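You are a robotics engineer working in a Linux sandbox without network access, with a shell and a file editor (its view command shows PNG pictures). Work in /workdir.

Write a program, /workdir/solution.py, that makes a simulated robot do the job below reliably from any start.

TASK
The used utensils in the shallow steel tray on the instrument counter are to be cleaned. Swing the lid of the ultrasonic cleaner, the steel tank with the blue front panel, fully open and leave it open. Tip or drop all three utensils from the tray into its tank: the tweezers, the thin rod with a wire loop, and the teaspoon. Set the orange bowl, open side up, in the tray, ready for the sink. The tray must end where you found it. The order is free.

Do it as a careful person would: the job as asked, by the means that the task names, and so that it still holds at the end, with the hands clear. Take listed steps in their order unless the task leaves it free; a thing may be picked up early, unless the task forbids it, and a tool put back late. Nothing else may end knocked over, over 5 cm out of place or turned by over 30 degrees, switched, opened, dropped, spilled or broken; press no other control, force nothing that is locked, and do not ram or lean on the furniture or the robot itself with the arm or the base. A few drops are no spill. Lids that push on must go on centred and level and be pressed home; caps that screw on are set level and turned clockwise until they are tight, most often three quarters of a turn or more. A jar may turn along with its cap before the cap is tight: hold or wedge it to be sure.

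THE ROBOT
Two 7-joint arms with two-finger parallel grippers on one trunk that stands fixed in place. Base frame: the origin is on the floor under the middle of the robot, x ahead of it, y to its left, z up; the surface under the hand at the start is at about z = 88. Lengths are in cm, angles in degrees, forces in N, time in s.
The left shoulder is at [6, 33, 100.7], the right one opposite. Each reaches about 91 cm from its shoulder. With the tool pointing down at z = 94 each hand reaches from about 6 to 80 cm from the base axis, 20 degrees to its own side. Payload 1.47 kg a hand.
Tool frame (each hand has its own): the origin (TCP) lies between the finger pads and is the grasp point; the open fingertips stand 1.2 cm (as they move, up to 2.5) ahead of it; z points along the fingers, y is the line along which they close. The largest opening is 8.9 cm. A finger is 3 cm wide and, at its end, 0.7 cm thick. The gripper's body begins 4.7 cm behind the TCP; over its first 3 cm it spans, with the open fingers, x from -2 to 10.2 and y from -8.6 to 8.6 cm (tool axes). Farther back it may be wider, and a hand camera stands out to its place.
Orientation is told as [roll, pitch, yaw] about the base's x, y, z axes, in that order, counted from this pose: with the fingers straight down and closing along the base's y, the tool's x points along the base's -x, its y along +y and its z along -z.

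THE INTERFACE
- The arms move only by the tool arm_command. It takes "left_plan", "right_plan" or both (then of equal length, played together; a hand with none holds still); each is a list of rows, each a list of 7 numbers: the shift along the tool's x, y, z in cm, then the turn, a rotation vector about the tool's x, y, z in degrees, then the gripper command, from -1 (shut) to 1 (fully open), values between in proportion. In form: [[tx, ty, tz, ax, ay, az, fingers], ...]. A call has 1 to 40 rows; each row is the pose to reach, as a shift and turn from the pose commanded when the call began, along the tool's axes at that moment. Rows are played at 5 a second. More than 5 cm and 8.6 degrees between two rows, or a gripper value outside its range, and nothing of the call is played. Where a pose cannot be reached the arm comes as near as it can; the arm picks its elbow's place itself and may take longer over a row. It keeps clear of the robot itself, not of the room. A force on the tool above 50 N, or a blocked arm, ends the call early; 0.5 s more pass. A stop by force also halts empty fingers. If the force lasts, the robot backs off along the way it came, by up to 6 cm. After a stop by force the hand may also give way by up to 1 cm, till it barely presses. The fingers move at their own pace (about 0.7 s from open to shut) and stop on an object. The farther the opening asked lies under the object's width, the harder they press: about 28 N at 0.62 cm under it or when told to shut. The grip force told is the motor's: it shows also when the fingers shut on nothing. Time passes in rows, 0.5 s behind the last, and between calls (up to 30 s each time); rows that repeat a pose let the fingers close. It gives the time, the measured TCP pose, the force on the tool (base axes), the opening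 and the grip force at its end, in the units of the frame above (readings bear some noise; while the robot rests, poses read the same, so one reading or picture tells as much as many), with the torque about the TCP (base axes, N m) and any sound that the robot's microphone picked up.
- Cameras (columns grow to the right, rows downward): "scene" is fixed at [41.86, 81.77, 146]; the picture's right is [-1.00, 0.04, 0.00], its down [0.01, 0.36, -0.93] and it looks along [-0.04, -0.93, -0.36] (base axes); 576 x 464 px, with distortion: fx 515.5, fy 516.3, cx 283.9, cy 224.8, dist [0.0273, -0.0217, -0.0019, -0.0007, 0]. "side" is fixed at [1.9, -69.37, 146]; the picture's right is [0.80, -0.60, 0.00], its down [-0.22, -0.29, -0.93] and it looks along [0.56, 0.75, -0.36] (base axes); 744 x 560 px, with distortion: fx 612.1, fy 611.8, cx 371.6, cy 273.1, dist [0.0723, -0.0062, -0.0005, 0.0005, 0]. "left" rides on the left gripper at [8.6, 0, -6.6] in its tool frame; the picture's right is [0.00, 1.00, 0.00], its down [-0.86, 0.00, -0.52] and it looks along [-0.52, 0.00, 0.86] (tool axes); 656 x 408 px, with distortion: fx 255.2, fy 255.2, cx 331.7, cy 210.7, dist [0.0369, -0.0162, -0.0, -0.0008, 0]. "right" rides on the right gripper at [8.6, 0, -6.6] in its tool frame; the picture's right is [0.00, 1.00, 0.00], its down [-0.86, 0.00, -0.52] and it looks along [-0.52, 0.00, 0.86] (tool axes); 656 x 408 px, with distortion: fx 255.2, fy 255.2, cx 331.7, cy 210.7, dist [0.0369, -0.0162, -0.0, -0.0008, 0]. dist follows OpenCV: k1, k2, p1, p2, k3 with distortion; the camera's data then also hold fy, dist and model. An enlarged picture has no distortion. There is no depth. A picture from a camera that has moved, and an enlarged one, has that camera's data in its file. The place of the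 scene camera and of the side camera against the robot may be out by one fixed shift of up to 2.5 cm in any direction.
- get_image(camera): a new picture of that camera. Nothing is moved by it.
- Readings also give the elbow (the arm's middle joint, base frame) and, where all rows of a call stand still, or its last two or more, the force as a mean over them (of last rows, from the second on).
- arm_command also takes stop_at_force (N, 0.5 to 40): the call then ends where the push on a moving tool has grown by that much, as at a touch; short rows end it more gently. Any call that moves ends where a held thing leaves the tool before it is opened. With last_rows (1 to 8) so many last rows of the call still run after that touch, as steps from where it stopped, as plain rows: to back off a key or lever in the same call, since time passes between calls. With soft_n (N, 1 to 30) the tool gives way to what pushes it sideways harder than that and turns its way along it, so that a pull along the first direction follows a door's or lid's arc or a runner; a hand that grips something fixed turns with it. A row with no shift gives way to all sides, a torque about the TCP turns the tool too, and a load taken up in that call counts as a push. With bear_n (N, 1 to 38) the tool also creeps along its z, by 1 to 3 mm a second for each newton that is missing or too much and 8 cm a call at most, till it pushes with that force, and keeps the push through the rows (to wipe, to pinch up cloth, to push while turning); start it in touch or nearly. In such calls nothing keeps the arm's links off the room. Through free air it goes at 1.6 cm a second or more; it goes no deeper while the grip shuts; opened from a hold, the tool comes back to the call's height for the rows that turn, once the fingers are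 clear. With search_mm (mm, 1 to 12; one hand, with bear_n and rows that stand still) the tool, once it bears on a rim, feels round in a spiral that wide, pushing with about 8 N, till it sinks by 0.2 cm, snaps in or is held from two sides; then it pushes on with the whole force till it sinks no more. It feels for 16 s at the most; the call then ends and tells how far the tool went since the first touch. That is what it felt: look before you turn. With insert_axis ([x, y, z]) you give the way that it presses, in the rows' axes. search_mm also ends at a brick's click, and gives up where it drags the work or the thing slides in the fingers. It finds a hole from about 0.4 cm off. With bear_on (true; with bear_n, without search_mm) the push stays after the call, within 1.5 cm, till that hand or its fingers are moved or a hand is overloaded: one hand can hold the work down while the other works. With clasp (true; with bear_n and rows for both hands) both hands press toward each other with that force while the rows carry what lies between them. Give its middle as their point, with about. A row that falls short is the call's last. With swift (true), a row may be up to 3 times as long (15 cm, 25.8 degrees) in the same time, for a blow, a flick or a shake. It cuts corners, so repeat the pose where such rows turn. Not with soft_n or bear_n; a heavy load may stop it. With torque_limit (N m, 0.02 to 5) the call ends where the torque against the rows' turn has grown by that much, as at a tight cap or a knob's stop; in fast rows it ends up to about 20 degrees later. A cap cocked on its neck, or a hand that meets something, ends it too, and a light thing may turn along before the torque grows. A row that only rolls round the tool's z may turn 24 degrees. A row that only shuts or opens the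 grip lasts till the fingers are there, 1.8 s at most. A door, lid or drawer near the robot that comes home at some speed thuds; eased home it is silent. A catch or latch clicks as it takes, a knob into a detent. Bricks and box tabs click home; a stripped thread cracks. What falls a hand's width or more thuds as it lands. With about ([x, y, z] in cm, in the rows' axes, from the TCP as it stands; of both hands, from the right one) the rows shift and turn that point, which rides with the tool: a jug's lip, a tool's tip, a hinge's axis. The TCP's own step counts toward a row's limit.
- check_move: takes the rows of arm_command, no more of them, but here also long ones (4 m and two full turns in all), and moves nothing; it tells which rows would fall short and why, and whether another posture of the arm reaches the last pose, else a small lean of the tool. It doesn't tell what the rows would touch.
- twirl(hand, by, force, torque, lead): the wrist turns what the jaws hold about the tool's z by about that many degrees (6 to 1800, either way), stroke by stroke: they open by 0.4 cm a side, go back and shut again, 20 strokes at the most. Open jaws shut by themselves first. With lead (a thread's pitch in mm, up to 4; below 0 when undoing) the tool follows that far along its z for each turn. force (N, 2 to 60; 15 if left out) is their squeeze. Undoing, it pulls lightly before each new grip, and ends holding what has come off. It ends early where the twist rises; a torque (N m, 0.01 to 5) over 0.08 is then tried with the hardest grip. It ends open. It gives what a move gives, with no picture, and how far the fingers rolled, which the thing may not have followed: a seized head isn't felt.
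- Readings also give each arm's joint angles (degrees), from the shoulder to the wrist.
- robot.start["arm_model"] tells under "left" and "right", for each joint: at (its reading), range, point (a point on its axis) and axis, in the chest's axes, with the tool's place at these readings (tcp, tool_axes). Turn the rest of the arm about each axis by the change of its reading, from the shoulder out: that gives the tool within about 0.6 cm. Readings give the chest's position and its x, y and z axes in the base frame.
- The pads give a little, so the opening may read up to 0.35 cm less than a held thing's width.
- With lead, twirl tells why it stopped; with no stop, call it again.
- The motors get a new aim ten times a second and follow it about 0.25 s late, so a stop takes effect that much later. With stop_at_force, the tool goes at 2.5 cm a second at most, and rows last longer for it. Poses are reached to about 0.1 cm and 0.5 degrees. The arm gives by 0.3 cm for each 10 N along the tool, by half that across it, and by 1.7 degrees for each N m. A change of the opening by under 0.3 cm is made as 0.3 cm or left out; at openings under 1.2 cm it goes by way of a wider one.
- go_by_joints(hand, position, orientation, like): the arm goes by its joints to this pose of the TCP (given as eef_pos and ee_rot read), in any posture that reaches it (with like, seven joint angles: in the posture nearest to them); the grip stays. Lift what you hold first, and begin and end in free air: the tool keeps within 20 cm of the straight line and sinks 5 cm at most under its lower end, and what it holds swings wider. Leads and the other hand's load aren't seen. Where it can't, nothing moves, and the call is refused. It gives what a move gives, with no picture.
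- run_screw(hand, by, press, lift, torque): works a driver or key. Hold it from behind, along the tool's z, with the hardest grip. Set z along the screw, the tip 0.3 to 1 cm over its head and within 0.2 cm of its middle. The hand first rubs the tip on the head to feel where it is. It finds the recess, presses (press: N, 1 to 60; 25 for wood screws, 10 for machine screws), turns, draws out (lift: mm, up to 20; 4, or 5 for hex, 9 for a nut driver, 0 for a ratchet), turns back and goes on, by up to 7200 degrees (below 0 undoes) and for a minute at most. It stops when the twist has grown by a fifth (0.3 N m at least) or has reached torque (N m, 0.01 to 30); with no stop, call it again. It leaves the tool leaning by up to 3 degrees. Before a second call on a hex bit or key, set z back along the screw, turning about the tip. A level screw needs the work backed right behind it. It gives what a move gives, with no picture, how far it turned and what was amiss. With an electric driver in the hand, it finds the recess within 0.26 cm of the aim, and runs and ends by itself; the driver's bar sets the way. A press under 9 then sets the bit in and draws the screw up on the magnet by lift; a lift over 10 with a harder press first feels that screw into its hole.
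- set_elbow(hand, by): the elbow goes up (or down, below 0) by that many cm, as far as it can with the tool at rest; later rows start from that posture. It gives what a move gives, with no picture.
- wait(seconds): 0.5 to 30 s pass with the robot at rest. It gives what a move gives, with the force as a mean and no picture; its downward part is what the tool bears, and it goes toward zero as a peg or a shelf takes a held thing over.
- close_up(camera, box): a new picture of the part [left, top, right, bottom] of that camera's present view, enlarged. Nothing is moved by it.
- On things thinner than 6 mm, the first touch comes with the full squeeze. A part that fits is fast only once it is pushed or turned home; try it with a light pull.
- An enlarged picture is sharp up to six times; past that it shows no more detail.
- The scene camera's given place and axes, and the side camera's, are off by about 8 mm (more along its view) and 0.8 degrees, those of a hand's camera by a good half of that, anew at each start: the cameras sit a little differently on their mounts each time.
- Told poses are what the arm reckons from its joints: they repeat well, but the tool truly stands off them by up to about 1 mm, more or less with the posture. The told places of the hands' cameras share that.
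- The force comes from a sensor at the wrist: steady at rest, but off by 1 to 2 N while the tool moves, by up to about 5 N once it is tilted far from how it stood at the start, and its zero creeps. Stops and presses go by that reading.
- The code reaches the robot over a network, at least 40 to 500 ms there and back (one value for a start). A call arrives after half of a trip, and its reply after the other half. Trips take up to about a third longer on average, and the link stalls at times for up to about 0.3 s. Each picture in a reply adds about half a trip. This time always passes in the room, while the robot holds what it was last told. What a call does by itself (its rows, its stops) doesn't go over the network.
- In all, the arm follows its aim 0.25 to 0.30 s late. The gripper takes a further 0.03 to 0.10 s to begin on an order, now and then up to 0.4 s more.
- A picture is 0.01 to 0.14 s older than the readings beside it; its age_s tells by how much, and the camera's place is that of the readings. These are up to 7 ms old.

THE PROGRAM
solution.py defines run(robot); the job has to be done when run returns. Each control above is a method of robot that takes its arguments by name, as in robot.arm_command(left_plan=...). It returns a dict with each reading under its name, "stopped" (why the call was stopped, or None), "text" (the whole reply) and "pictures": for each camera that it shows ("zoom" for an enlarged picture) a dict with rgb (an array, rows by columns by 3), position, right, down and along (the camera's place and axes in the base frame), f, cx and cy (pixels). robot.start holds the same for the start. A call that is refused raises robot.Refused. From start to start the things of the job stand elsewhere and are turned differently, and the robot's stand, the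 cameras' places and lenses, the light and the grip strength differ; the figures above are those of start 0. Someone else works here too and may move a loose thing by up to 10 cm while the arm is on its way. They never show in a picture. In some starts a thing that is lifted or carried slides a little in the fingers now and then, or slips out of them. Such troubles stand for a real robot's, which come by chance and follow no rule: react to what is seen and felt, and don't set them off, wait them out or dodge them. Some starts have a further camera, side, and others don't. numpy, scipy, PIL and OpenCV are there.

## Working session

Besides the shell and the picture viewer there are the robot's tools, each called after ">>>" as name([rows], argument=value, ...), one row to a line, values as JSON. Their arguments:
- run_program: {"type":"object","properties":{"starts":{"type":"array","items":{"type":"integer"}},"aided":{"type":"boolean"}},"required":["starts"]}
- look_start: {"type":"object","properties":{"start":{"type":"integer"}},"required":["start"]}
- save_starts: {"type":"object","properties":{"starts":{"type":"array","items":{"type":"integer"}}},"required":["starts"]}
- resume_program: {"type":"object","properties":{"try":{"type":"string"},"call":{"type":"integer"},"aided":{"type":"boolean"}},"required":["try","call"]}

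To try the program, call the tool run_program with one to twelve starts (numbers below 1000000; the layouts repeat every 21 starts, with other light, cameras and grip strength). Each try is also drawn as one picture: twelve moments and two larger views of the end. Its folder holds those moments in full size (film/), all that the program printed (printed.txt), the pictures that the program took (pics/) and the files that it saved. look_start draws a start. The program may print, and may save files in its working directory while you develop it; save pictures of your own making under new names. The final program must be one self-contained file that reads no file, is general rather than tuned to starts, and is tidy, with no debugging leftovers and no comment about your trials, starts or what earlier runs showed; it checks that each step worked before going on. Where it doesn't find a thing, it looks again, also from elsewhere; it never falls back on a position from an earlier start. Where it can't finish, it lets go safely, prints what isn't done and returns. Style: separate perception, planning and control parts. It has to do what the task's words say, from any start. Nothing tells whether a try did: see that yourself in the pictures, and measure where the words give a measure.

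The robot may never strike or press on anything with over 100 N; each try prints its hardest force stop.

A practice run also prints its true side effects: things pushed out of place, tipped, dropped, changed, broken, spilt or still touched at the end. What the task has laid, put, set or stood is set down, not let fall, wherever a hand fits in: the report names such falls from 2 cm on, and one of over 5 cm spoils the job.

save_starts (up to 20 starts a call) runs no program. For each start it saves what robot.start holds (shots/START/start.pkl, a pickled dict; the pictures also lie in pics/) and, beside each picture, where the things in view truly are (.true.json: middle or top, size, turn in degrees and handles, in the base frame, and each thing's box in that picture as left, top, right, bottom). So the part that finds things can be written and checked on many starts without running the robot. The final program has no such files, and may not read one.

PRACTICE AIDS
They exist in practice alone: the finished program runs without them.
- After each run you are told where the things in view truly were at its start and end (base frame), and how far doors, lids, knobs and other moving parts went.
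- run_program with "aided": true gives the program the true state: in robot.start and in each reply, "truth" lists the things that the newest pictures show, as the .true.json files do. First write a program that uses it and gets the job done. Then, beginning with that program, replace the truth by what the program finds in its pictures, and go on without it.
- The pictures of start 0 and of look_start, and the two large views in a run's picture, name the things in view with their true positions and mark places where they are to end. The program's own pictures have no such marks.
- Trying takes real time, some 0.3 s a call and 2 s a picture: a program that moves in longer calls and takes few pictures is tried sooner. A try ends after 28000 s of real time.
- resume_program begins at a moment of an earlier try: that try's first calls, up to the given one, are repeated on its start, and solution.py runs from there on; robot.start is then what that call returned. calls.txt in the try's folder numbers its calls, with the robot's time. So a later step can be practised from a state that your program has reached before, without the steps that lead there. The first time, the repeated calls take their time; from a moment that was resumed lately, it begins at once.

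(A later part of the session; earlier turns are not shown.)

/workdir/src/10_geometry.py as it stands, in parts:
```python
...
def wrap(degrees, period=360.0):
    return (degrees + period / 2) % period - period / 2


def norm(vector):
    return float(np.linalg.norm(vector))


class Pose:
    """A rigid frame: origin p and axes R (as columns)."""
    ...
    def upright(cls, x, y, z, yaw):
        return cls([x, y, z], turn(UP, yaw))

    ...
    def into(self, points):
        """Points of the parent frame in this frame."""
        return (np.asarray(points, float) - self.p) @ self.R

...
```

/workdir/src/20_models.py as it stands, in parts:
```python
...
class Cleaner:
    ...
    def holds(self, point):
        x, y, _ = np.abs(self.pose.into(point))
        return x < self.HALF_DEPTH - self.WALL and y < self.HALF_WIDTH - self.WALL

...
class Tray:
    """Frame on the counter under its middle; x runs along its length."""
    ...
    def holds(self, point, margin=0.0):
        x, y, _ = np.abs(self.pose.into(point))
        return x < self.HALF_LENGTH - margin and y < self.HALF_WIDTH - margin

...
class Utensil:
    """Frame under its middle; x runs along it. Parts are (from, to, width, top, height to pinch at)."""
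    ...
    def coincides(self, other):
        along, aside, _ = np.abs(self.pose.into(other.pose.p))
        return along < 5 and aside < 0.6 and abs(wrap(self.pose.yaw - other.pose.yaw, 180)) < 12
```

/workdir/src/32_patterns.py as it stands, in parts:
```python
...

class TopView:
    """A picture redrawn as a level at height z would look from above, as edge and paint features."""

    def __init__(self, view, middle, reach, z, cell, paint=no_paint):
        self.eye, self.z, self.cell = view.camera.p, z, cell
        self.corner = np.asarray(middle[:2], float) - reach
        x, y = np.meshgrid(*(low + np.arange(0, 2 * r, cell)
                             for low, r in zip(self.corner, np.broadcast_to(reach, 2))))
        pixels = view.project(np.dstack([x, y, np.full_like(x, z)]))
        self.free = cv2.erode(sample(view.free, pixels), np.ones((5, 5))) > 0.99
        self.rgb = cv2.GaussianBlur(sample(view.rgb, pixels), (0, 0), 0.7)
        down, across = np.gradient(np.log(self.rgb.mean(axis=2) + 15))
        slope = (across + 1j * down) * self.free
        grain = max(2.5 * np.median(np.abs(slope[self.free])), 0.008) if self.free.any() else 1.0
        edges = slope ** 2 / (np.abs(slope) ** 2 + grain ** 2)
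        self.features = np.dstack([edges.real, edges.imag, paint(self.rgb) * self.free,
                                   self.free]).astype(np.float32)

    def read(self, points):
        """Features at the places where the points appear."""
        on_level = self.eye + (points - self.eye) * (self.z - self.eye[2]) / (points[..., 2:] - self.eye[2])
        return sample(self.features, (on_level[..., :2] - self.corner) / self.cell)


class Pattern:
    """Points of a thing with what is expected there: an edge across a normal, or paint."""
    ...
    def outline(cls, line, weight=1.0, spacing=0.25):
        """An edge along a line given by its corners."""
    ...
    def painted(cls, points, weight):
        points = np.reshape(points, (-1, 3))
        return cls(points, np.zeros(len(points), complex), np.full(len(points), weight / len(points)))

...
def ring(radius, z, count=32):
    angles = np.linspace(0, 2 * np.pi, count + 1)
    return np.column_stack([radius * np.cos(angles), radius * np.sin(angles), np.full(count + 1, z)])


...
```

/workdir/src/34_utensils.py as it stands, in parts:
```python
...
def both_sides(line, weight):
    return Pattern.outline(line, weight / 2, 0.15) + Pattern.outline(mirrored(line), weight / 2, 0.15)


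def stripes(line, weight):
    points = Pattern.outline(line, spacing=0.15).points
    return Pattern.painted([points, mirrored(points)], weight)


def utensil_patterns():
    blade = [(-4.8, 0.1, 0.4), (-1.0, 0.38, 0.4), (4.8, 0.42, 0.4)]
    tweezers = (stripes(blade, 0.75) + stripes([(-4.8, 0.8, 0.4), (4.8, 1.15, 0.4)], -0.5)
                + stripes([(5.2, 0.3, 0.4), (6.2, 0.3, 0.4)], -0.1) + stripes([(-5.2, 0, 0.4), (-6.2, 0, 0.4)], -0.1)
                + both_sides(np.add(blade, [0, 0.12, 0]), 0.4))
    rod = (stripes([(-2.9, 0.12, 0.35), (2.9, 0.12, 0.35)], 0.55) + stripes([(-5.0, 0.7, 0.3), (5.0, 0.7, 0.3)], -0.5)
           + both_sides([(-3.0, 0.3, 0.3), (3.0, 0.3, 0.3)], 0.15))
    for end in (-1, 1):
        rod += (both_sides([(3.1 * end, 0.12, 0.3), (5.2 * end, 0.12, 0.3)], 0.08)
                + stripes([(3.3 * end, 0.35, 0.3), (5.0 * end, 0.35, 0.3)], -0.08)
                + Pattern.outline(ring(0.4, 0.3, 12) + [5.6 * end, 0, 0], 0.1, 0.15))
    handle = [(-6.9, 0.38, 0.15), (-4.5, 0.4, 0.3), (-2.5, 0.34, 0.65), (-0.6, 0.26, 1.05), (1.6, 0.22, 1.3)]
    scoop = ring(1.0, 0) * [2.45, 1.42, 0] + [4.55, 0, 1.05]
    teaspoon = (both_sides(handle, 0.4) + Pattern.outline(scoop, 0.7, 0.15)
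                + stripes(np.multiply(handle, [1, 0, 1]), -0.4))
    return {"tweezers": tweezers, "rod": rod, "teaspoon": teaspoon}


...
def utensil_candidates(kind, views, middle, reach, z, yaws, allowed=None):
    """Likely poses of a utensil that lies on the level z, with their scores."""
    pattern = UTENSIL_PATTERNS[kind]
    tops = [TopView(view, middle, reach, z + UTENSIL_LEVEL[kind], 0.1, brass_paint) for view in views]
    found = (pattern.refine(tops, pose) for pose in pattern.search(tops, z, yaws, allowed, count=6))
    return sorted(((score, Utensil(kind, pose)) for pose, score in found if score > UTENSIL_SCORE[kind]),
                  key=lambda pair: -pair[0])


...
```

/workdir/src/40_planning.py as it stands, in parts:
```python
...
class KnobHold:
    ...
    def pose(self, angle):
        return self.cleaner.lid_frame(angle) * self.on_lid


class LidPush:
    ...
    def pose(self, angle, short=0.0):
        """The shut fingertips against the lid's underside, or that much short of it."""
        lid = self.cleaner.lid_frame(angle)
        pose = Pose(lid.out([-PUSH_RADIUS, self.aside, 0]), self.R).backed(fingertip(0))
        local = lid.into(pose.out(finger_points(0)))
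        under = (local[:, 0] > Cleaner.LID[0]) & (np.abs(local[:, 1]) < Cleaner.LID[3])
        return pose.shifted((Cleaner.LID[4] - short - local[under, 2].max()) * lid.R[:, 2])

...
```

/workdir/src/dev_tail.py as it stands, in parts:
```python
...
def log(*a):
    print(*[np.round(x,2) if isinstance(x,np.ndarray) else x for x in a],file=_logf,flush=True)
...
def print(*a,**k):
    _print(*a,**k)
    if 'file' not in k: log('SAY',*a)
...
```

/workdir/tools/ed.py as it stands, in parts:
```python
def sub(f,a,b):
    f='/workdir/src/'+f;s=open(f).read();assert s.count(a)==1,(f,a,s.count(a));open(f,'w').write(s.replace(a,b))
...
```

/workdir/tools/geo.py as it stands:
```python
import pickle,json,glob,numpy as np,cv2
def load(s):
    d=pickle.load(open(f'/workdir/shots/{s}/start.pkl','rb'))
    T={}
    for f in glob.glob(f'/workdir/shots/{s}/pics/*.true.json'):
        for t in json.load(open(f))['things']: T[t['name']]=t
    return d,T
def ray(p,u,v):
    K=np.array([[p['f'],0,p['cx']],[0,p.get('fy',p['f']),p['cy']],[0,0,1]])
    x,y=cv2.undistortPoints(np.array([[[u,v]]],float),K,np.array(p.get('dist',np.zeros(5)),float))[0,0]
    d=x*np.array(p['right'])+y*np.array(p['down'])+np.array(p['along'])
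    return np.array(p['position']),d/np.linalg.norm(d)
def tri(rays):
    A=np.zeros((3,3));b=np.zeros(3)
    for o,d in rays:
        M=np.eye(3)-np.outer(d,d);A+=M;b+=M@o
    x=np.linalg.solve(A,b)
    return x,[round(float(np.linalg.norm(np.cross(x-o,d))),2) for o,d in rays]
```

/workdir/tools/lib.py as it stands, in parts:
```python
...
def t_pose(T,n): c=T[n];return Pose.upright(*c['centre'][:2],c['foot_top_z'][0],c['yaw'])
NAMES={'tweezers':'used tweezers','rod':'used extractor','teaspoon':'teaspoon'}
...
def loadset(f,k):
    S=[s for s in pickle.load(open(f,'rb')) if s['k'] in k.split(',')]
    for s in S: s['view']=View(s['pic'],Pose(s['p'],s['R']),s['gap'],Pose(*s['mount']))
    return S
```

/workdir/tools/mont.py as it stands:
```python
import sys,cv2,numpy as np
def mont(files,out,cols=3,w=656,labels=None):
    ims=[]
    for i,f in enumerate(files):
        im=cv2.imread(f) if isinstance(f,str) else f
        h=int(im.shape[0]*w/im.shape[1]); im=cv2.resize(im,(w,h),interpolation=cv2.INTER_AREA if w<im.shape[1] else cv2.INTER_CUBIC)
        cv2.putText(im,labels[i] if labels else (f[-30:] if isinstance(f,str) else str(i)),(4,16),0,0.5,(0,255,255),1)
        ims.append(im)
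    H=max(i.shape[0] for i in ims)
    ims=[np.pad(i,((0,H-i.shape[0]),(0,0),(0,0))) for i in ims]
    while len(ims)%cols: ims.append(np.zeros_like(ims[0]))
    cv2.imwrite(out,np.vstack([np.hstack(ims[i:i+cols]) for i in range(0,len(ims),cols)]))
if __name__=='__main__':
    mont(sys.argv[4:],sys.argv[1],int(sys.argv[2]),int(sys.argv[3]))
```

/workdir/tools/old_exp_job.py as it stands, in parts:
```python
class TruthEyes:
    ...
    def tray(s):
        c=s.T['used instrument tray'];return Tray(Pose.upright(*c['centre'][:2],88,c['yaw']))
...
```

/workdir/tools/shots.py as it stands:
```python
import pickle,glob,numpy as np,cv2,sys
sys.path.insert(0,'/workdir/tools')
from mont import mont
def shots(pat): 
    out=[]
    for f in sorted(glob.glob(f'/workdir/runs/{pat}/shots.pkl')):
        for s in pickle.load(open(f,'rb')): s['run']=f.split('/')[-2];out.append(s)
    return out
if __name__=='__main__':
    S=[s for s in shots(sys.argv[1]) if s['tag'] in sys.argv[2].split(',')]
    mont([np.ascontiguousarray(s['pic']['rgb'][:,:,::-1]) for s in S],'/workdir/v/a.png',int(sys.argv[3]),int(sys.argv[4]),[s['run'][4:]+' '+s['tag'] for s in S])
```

View /workdir/v/tray.png

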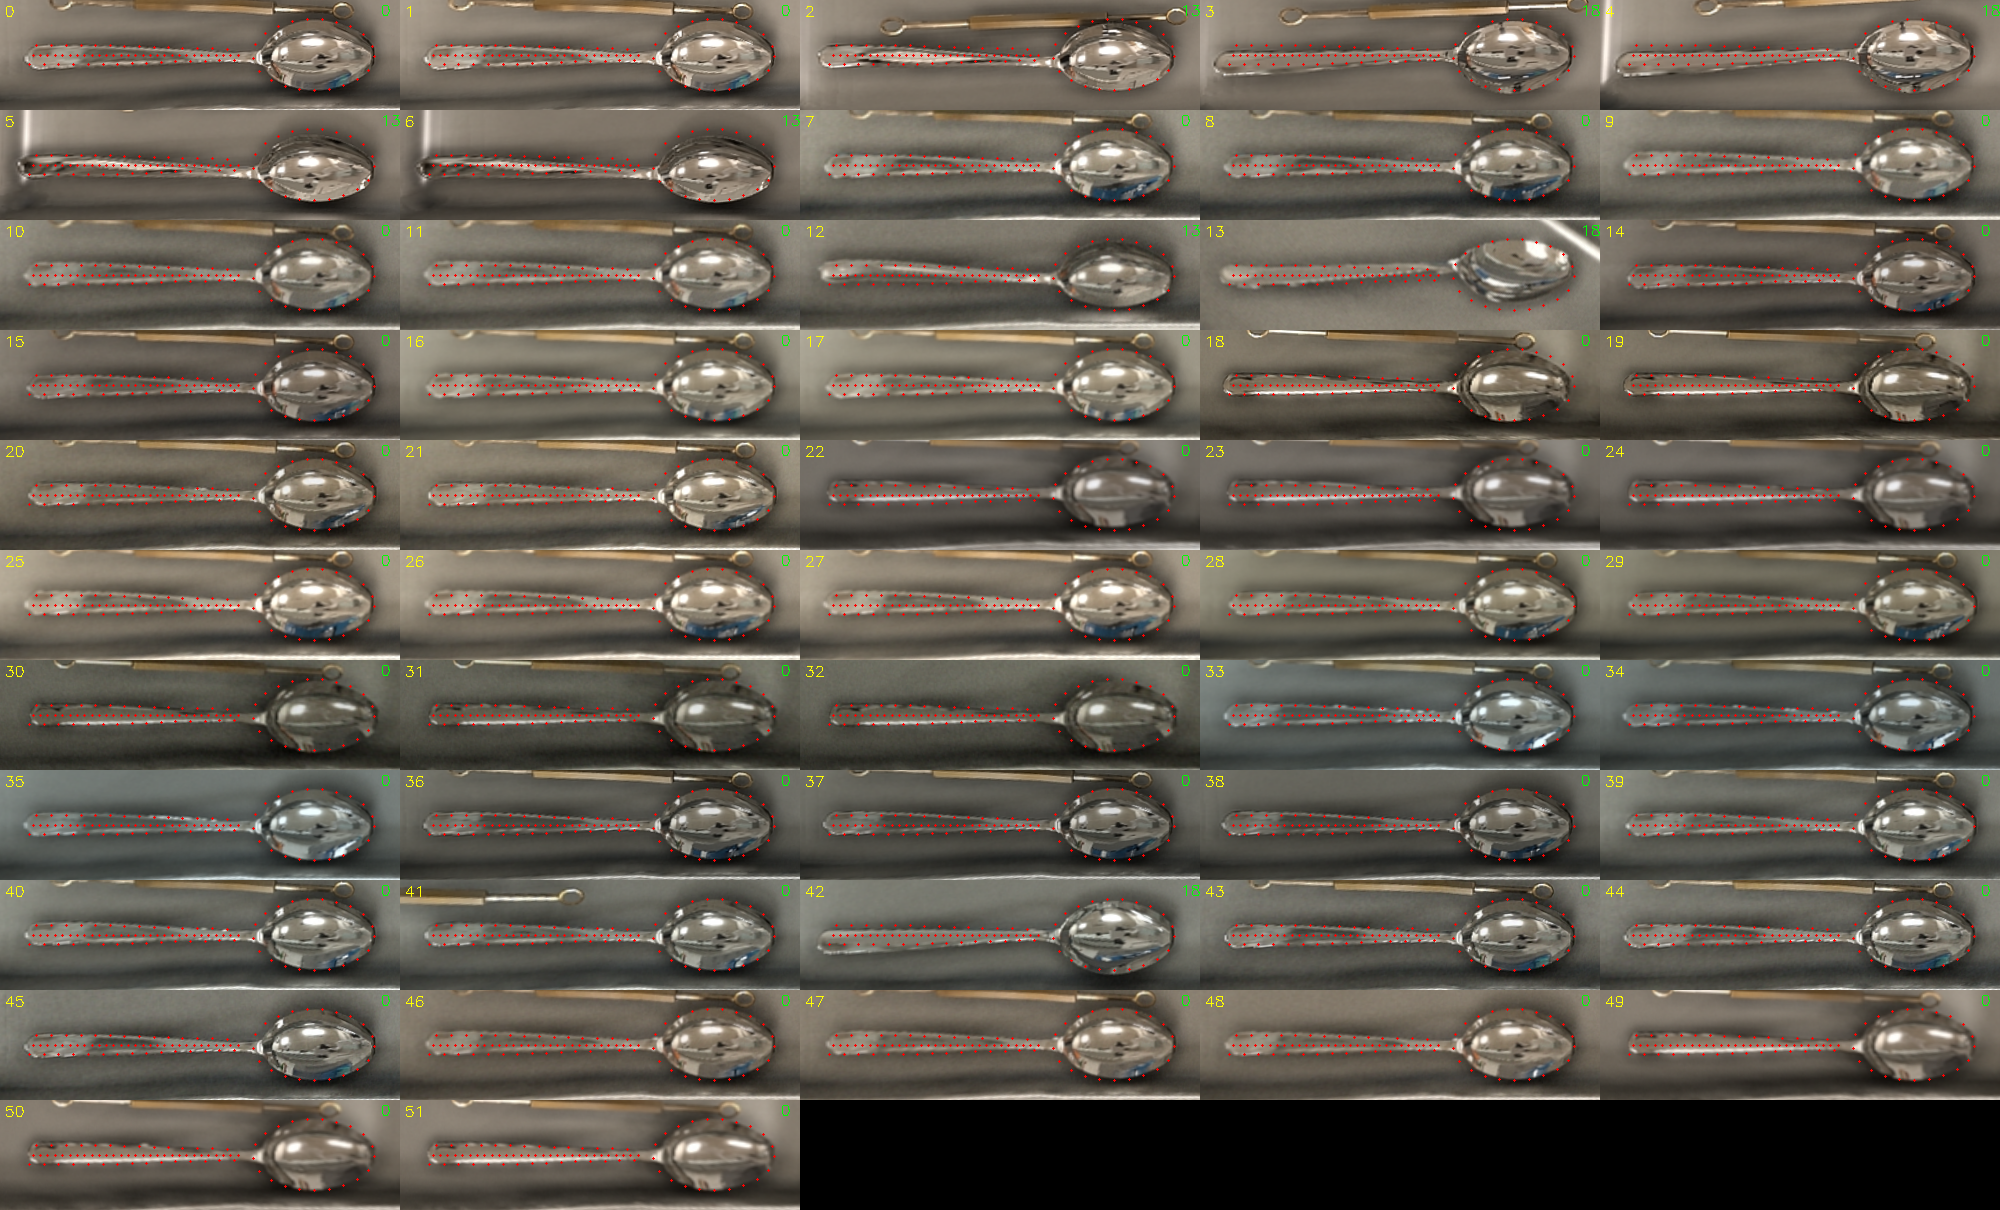

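View /workdir/v/near.png

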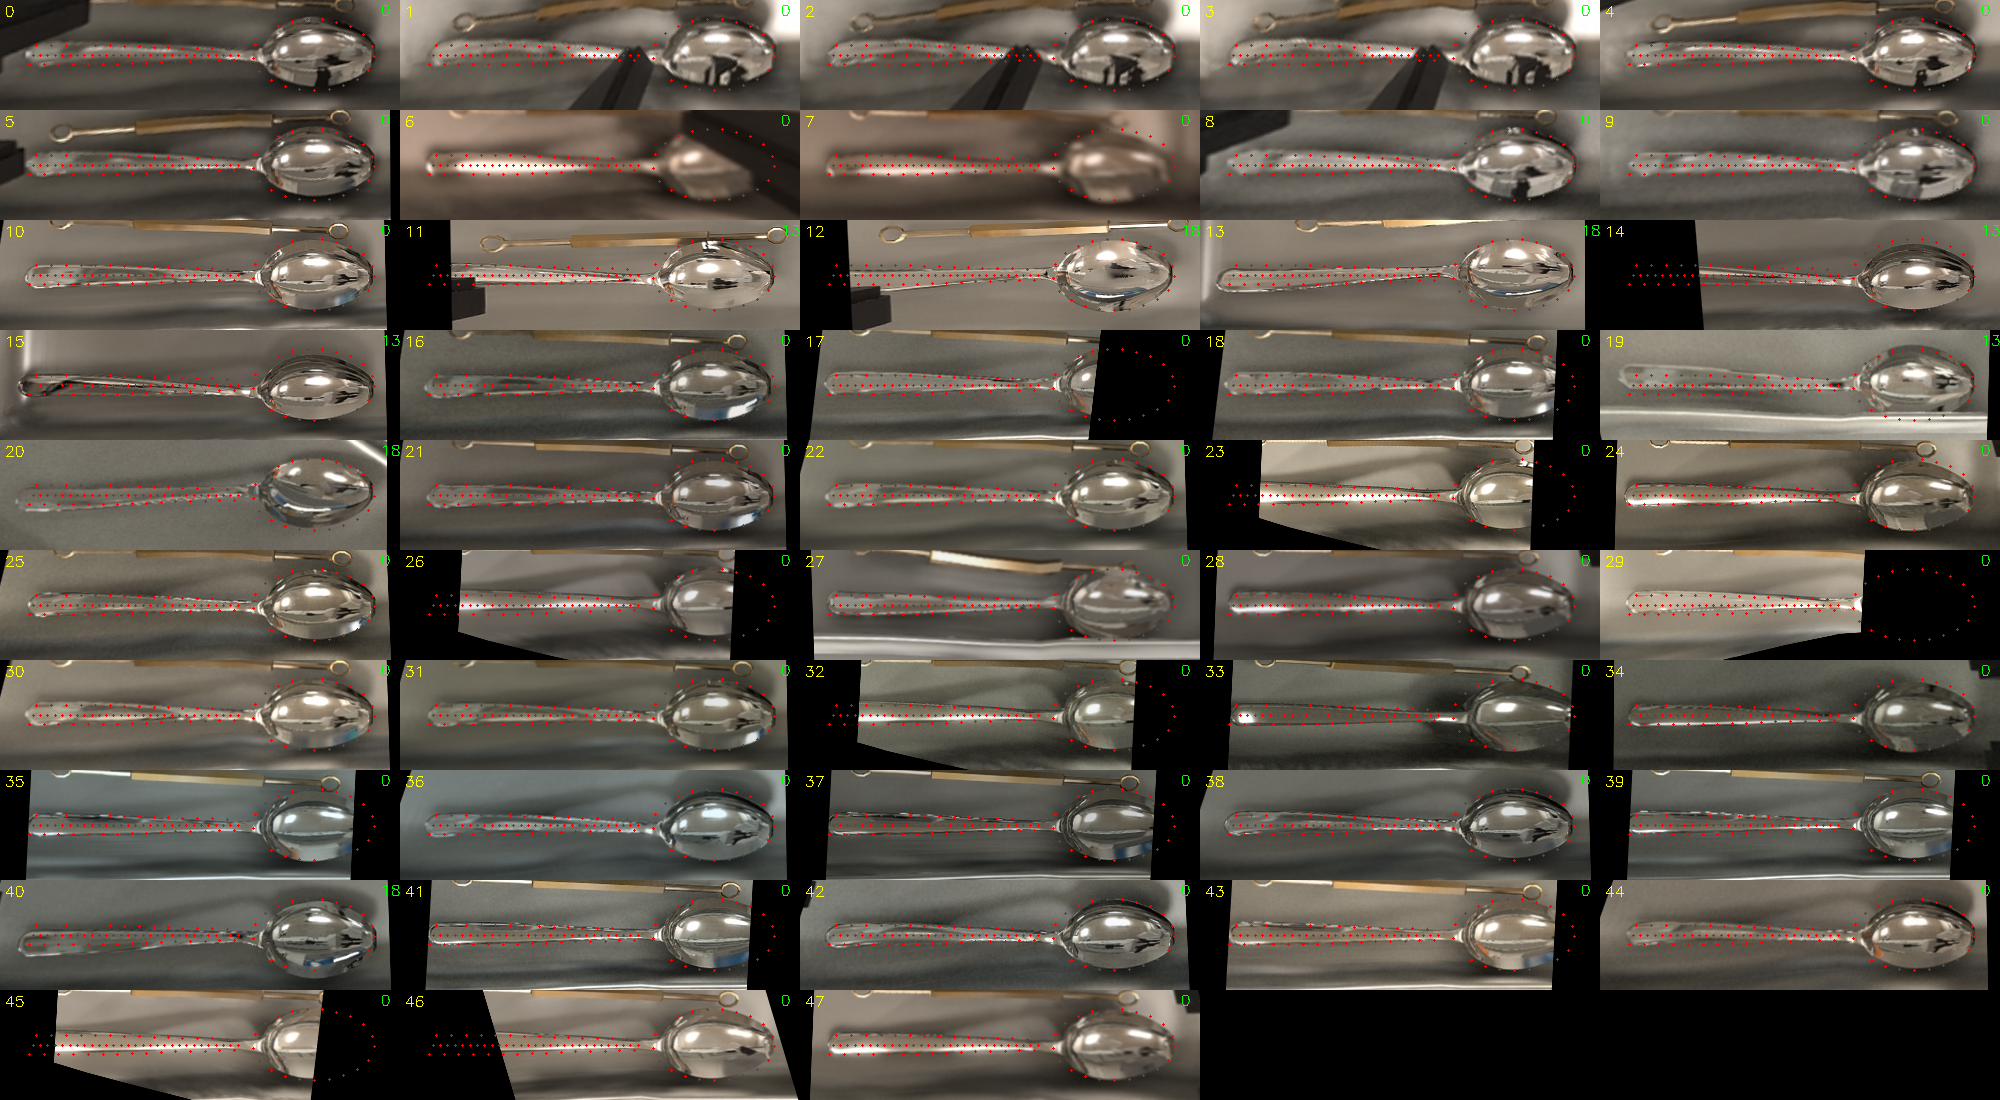

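```bash
cd /workdir && cat > /tmp/e.py <<'E'
exec(open('/workdir/tools/ed.py').read())
sub('32_patterns.py','''class TopView:''','''def glitter_paint(rgb):
    """How strongly the brightness changes in all directions at once, as on curved mirror steel."""
    down, across = np.gradient(np.log(rgb.mean(axis=2) + 15))
    slope = across + 1j * down
    spread = ndimage.gaussian_filter(np.abs(slope) ** 2, 3.0) - np.abs(ndimage.gaussian_filter(slope ** 2, 3.0))
    return np.clip(np.sqrt(np.maximum(spread, 0)) / 0.05 - 0.3, 0, 1)


class TopView:''')
E
cat tools/ed.py; python3 /tmp/e.py
cat > tools/evalu.py <<'E'
import os
os.environ['OMP_NUM_THREADS']='1';os.environ['OPENBLAS_NUM_THREADS']='1'
exec(open('/workdir/tools/lib.py').read())
cv2.setNumThreads(1)
from multiprocessing import Pool
if os.path.exists('/tmp/over.py'): exec(open('/tmp/over.py').read())
SET,K,kinds=sys.argv[1],sys.argv[2],sys.argv[3].split(',')
S=loadset(SET,K)
S=[s for s in S if s['view'].lens[0,0]>260 or K!='tray' or len(sys.argv)>4]
def one(a):
    i,kind=a;s=S[i];T=s['truth'];c=T[NAMES[kind]];tr=T['used instrument tray'];tray=Tray(Pose.upright(*tr['centre'][:2],88,tr['yaw']))
    there=c['centre'][2]<93
    tp=Pose.upright(*c['centre'][:2],88.4,c['yaw'])
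    if K=='tray':
        C=utensil_candidates(kind,[s['view']],tray.pose.p,12,88.4,range(0,180 if kind=='rod' else 360,4),lambda p:tray.holds(p.p))
    else:
        if not there or abs(s['view'].camera.into(tp.p)[0])>2.5: return i,kind,None,None,0
        p=Pose.upright(tp.p[0]+.2,tp.p[1]-.2,88.4,tp.yaw+2)
        C=utensil_candidates(kind,[s['view']],p.p,9,88.4,p.yaw+np.arange(-6,7,2),lambda q:norm(q.p-p.p)<0.8)
    good=None;bad=(0,None)
    for sc,u in C:
        d=tp.into(u.pose.p);dy=wrap(u.pose.yaw-tp.yaw,360 if kind=='teaspoon' else 180)
        if there and abs(d[0])<2.5 and abs(d[1])<0.7 and abs(dy)<10:
            if good is None: good=(round(sc,2),round(d[0],2),round(d[1],2),round(wrap(u.pose.yaw-tp.yaw,180 if kind=='rod' else 360),1),c['tilt'])
        elif sc>bad[0]:
            on=[k for k,n in NAMES.items() if T[n]['centre'][2]<93 and Utensil(k,t_pose(T,n)).coincides(u)]
            if not on or not int(os.environ.get('SKIP',0)): bad=(round(sc,2),u.pose.p[:2].round(1).tolist(),round(u.pose.yaw),on)
    return i,kind,there,good,bad
t0=time.time()
with Pool(2) as P: R=P.map(one,[(i,k) for k in kinds for i in range(len(S))])
for kind in kinds:
    r=[x for x in R if x[1]==kind and x[2] is not None]
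    G=np.array([x[3] for x in r if x[3]])
    print(kind,'n',len(G),'missed',[(S[x[0]]['run'][4:],x[0]) for x in r if x[2] and not x[3]],'time',round((time.time()-t0)*2/len(R),1))
    print('  score',np.percentile(G[:,0],[0,10,50,100]),'along',G[:,1].mean().round(2),G[:,1].std().round(2),'aside',G[:,2].mean().round(2),G[:,2].std().round(2),np.abs(G[:,2]).max(),'yaw',np.sqrt(np.mean(wrap(G[:,3],180)**2)).round(1),'flipped',int((np.abs(G[:,3])>90).sum()))
    f=lambda L:[print('    ',S[x[0]]['run'][4:],x[0],[float(v) for v in x[3]] if x[3] else None,x[4]) for x in L]
    print('  weakest');f(sorted([x for x in r if x[3]],key=lambda x:x[3][0])[:4])
    print('  worst aside');f(sorted([x for x in r if x[3]],key=lambda x:-abs(x[3][2]))[:4])
    print('  strongest false');f(sorted(r,key=lambda x:-x[4][0])[:4])
    print('  strongest false when absent');f(sorted([x for x in r if not x[2]],key=lambda x:-x[4][0])[:3])
E
cat > /tmp/e.py <<'E'
exec(open('/workdir/tools/ed.py').read())
sub('34_utensils.py','''    scoop = ring(1.0, 0) * [2.45, 1.42, 0] + [4.55, 0, 1.05]
    teaspoon = (both_sides(handle, 0.4) + Pattern.outline(scoop, 0.7, 0.15)
                + stripes(np.multiply(handle, [1, 0, 1]), -0.4))
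''','''    scoop = [ring(size, 0) * [2.4, 1.38, 0] + [4.6, 0, 1.05] for size in (0.3, 0.55, 0.8, 1.0, 1.5)]
    teaspoon = (both_sides(handle, 0.35) + both_sides(np.add(handle, [0, 0.45, 0]), -0.1)
                + Pattern.outline(scoop[3], 0.35, 0.15) + Pattern.outline(ring(0.35, 0.15, 12)[3:10] + [-6.7, 0, 0], 0.05, 0.1)
                + Pattern.painted(scoop[:3], 0.6) + Pattern.painted(scoop[4], -0.2))
''')
sub('34_utensils.py','''0.1, brass_paint) for''','''0.1, glitter_paint if kind == "teaspoon" else brass_paint) for''')
E
python3 /tmp/e.py; rm -f /tmp/over.py; python3 tools/evalu.py /tmp/set1.pkl tray teaspoon;  python3 tools/evalu.py /tmp/set1.pkl near teaspoon
```

```text
def sub(f,a,b):
    f='/workdir/src/'+f;s=open(f).read();assert s.count(a)==1,(f,a,s.count(a));open(f,'w').write(s.replace(a,b))
def between(f,a,b,new):
    f='/workdir/src/'+f;s=open(f).read();i=s.index(a);j=s.index(b,i) if b else len(s);open(f,'w').write(s[:i]+new+s[j:])
teaspoon n 52 missed [] time 1.7
  score [0.88 0.89 0.96 1.06] along 0.07 0.15 aside -0.08 0.3 0.65 yaw 3.5 flipped 0
  weakest
     start45 21 [0.88, 0.07, 0.18, 5.0, 0.0] (np.float64(0.91), [28.2, -5.2], 82, [])
     start56 64 [0.88, -0.06, 0.12, 4.9, 0.0] (np.float64(0.91), [28.3, -5.5], 83, [])
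     start45 22 [0.89, 0.06, 0.15, 5.3, 0.0] (np.float64(0.9), [28.2, -5.0], 83, [])
     start50 39 [0.89, 0.08, -0.18, 2.1, 0.0] (np.float64(0.84), [33.3, -5.4], 83, [])
  worst aside
     start52 46 [0.93, 0.23, 0.65, -1.2, 0.0] (np.float64(0.84), [31.0, 0.3], 103, ['rod'])
     start52 47 [0.97, 0.2, 0.65, -1.5, 0.0] (np.float64(0.84), [31.4, 0.1], 105, ['rod'])
     start53 51 [0.96, 0.21, 0.64, -1.9, 0.0] (np.float64(0.94), [33.4, -10.0], 83, [])
     start48 33 [0.94, -0.14, -0.58, 6.1, 0.0] (np.float64(0.89), [33.5, -5.2], 80, [])
  strongest false
     start51 44 [0.99, 0.26, -0.01, 4.8, 0.0] (np.float64(1.16), [28.7, 3.9], -79, [])
     start55 61 [1.01, -0.08, -0.53, 6.2, 0.0] (np.float64(1.15), [29.2, 9.1], -86, [])
     start42 13 [1.03, 0.02, -0.12, 0.7, 13.0] (np.float64(1.14), [28.1, 4.1], -75, [])
     start52 48 [0.99, -0.2, -0.56, 6.3, 0.0] (np.float64(1.14), [28.3, 8.9], -76, [])
  strongest false when absent
     start47 30 None (np.float64(0.72), [39.8, -1.0], 93, [])
     start53 54 None (np.float64(0.72), [44.8, -13.8], -92, [])
     start43 17 None (np.float64(0.71), [44.6, -8.8], -92, [])
teaspoon n 31 missed [('start43', 29)] time 0.1
  score [0.22 0.87 0.94 1.11] along -0.07 0.36 aside -0.1 0.22 0.61 yaw 3.2 flipped 0
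  weakest
     start53 62 [0.22, 0.0, 0.21, 5.0, 0.0] (np.float64(0.22), [35.4, -10.0], 85, [])
     start50 52 [0.76, -1.17, -0.61, -0.8, 0.0] (0, None)
     start49 49 [0.85, -0.11, 0.54, -3.5, 0.0] (0, None)
     start44 32 [0.87, 0.22, -0.23, 2.1, 0.0] (0, None)
  worst aside
     start50 52 [0.76, -1.17, -0.61, -0.8, 0.0] (0, None)
     start49 49 [0.85, -0.11, 0.54, -3.5, 0.0] (0, None)
     start21 14 [0.92, 0.03, -0.53, -0.7, 0.0] (0, None)
     start21 16 [1.03, -0.03, -0.44, 6.4, 18.0] (0, None)
  strongest false
     start53 63 [0.88, 0.09, -0.23, 4.0, 18.0] (np.float64(0.88), [35.4, -9.6], 88, [])
     start51 55 [0.92, -0.17, -0.17, 2.6, 0.0] (np.float64(0.86), [30.2, -5.2], 87, [])
     start52 58 [0.93, -0.7, -0.17, 4.8, 0.0] (np.float64(0.86), [30.3, -0.1], 88, [])
     start55 68 [0.87, -0.65, -0.07, 6.6, 0.0] (np.float64(0.85), [30.3, -0.1], 87, [])
  strongest false when absent
```

```bash
cd /workdir && cat > /tmp/t3.py <<'E'
exec(open('/workdir/tools/lib.py').read())
S=loadset('/tmp/set1.pkl','tray')
S=[s for s in S if s['view'].lens[0,0]>260]
ims=[]
for i in (0,13,14,21,24,33,39,44,46,51,61,64):
    s=S[i];T=s['truth'];m=T['used instrument tray']['centre']
    top=TopView(s['view'],np.add(m,[-2,0,0]),(5.5,11),89.3,0.07,glitter_paint)
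    L=np.log(top.rgb.mean(axis=2)+15)
    d,a=np.gradient(L);sl=a+1j*d
    hp=sl-ndimage.gaussian_filter(sl,2.5)
    def col(z,g):
        e=z**2/(np.abs(z)**2+g*g)*top.free
        return np.dstack([np.clip(e.real,0,1),np.clip(-e.real,0,1),np.abs(e.imag)])*255
    ims+=[np.hstack([np.clip(top.rgb[...,::-1]*1.3,0,255),col(sl,.04),col(hp,.02),np.dstack([np.clip(ndimage.gaussian_filter(np.abs(hp),1)/.04,0,1)*255*top.free]*3)]).astype(np.uint8)]
mont(ims,'v/a.png',3,660)
E
python3 /tmp/t3.py
```

```text
(no output)
```

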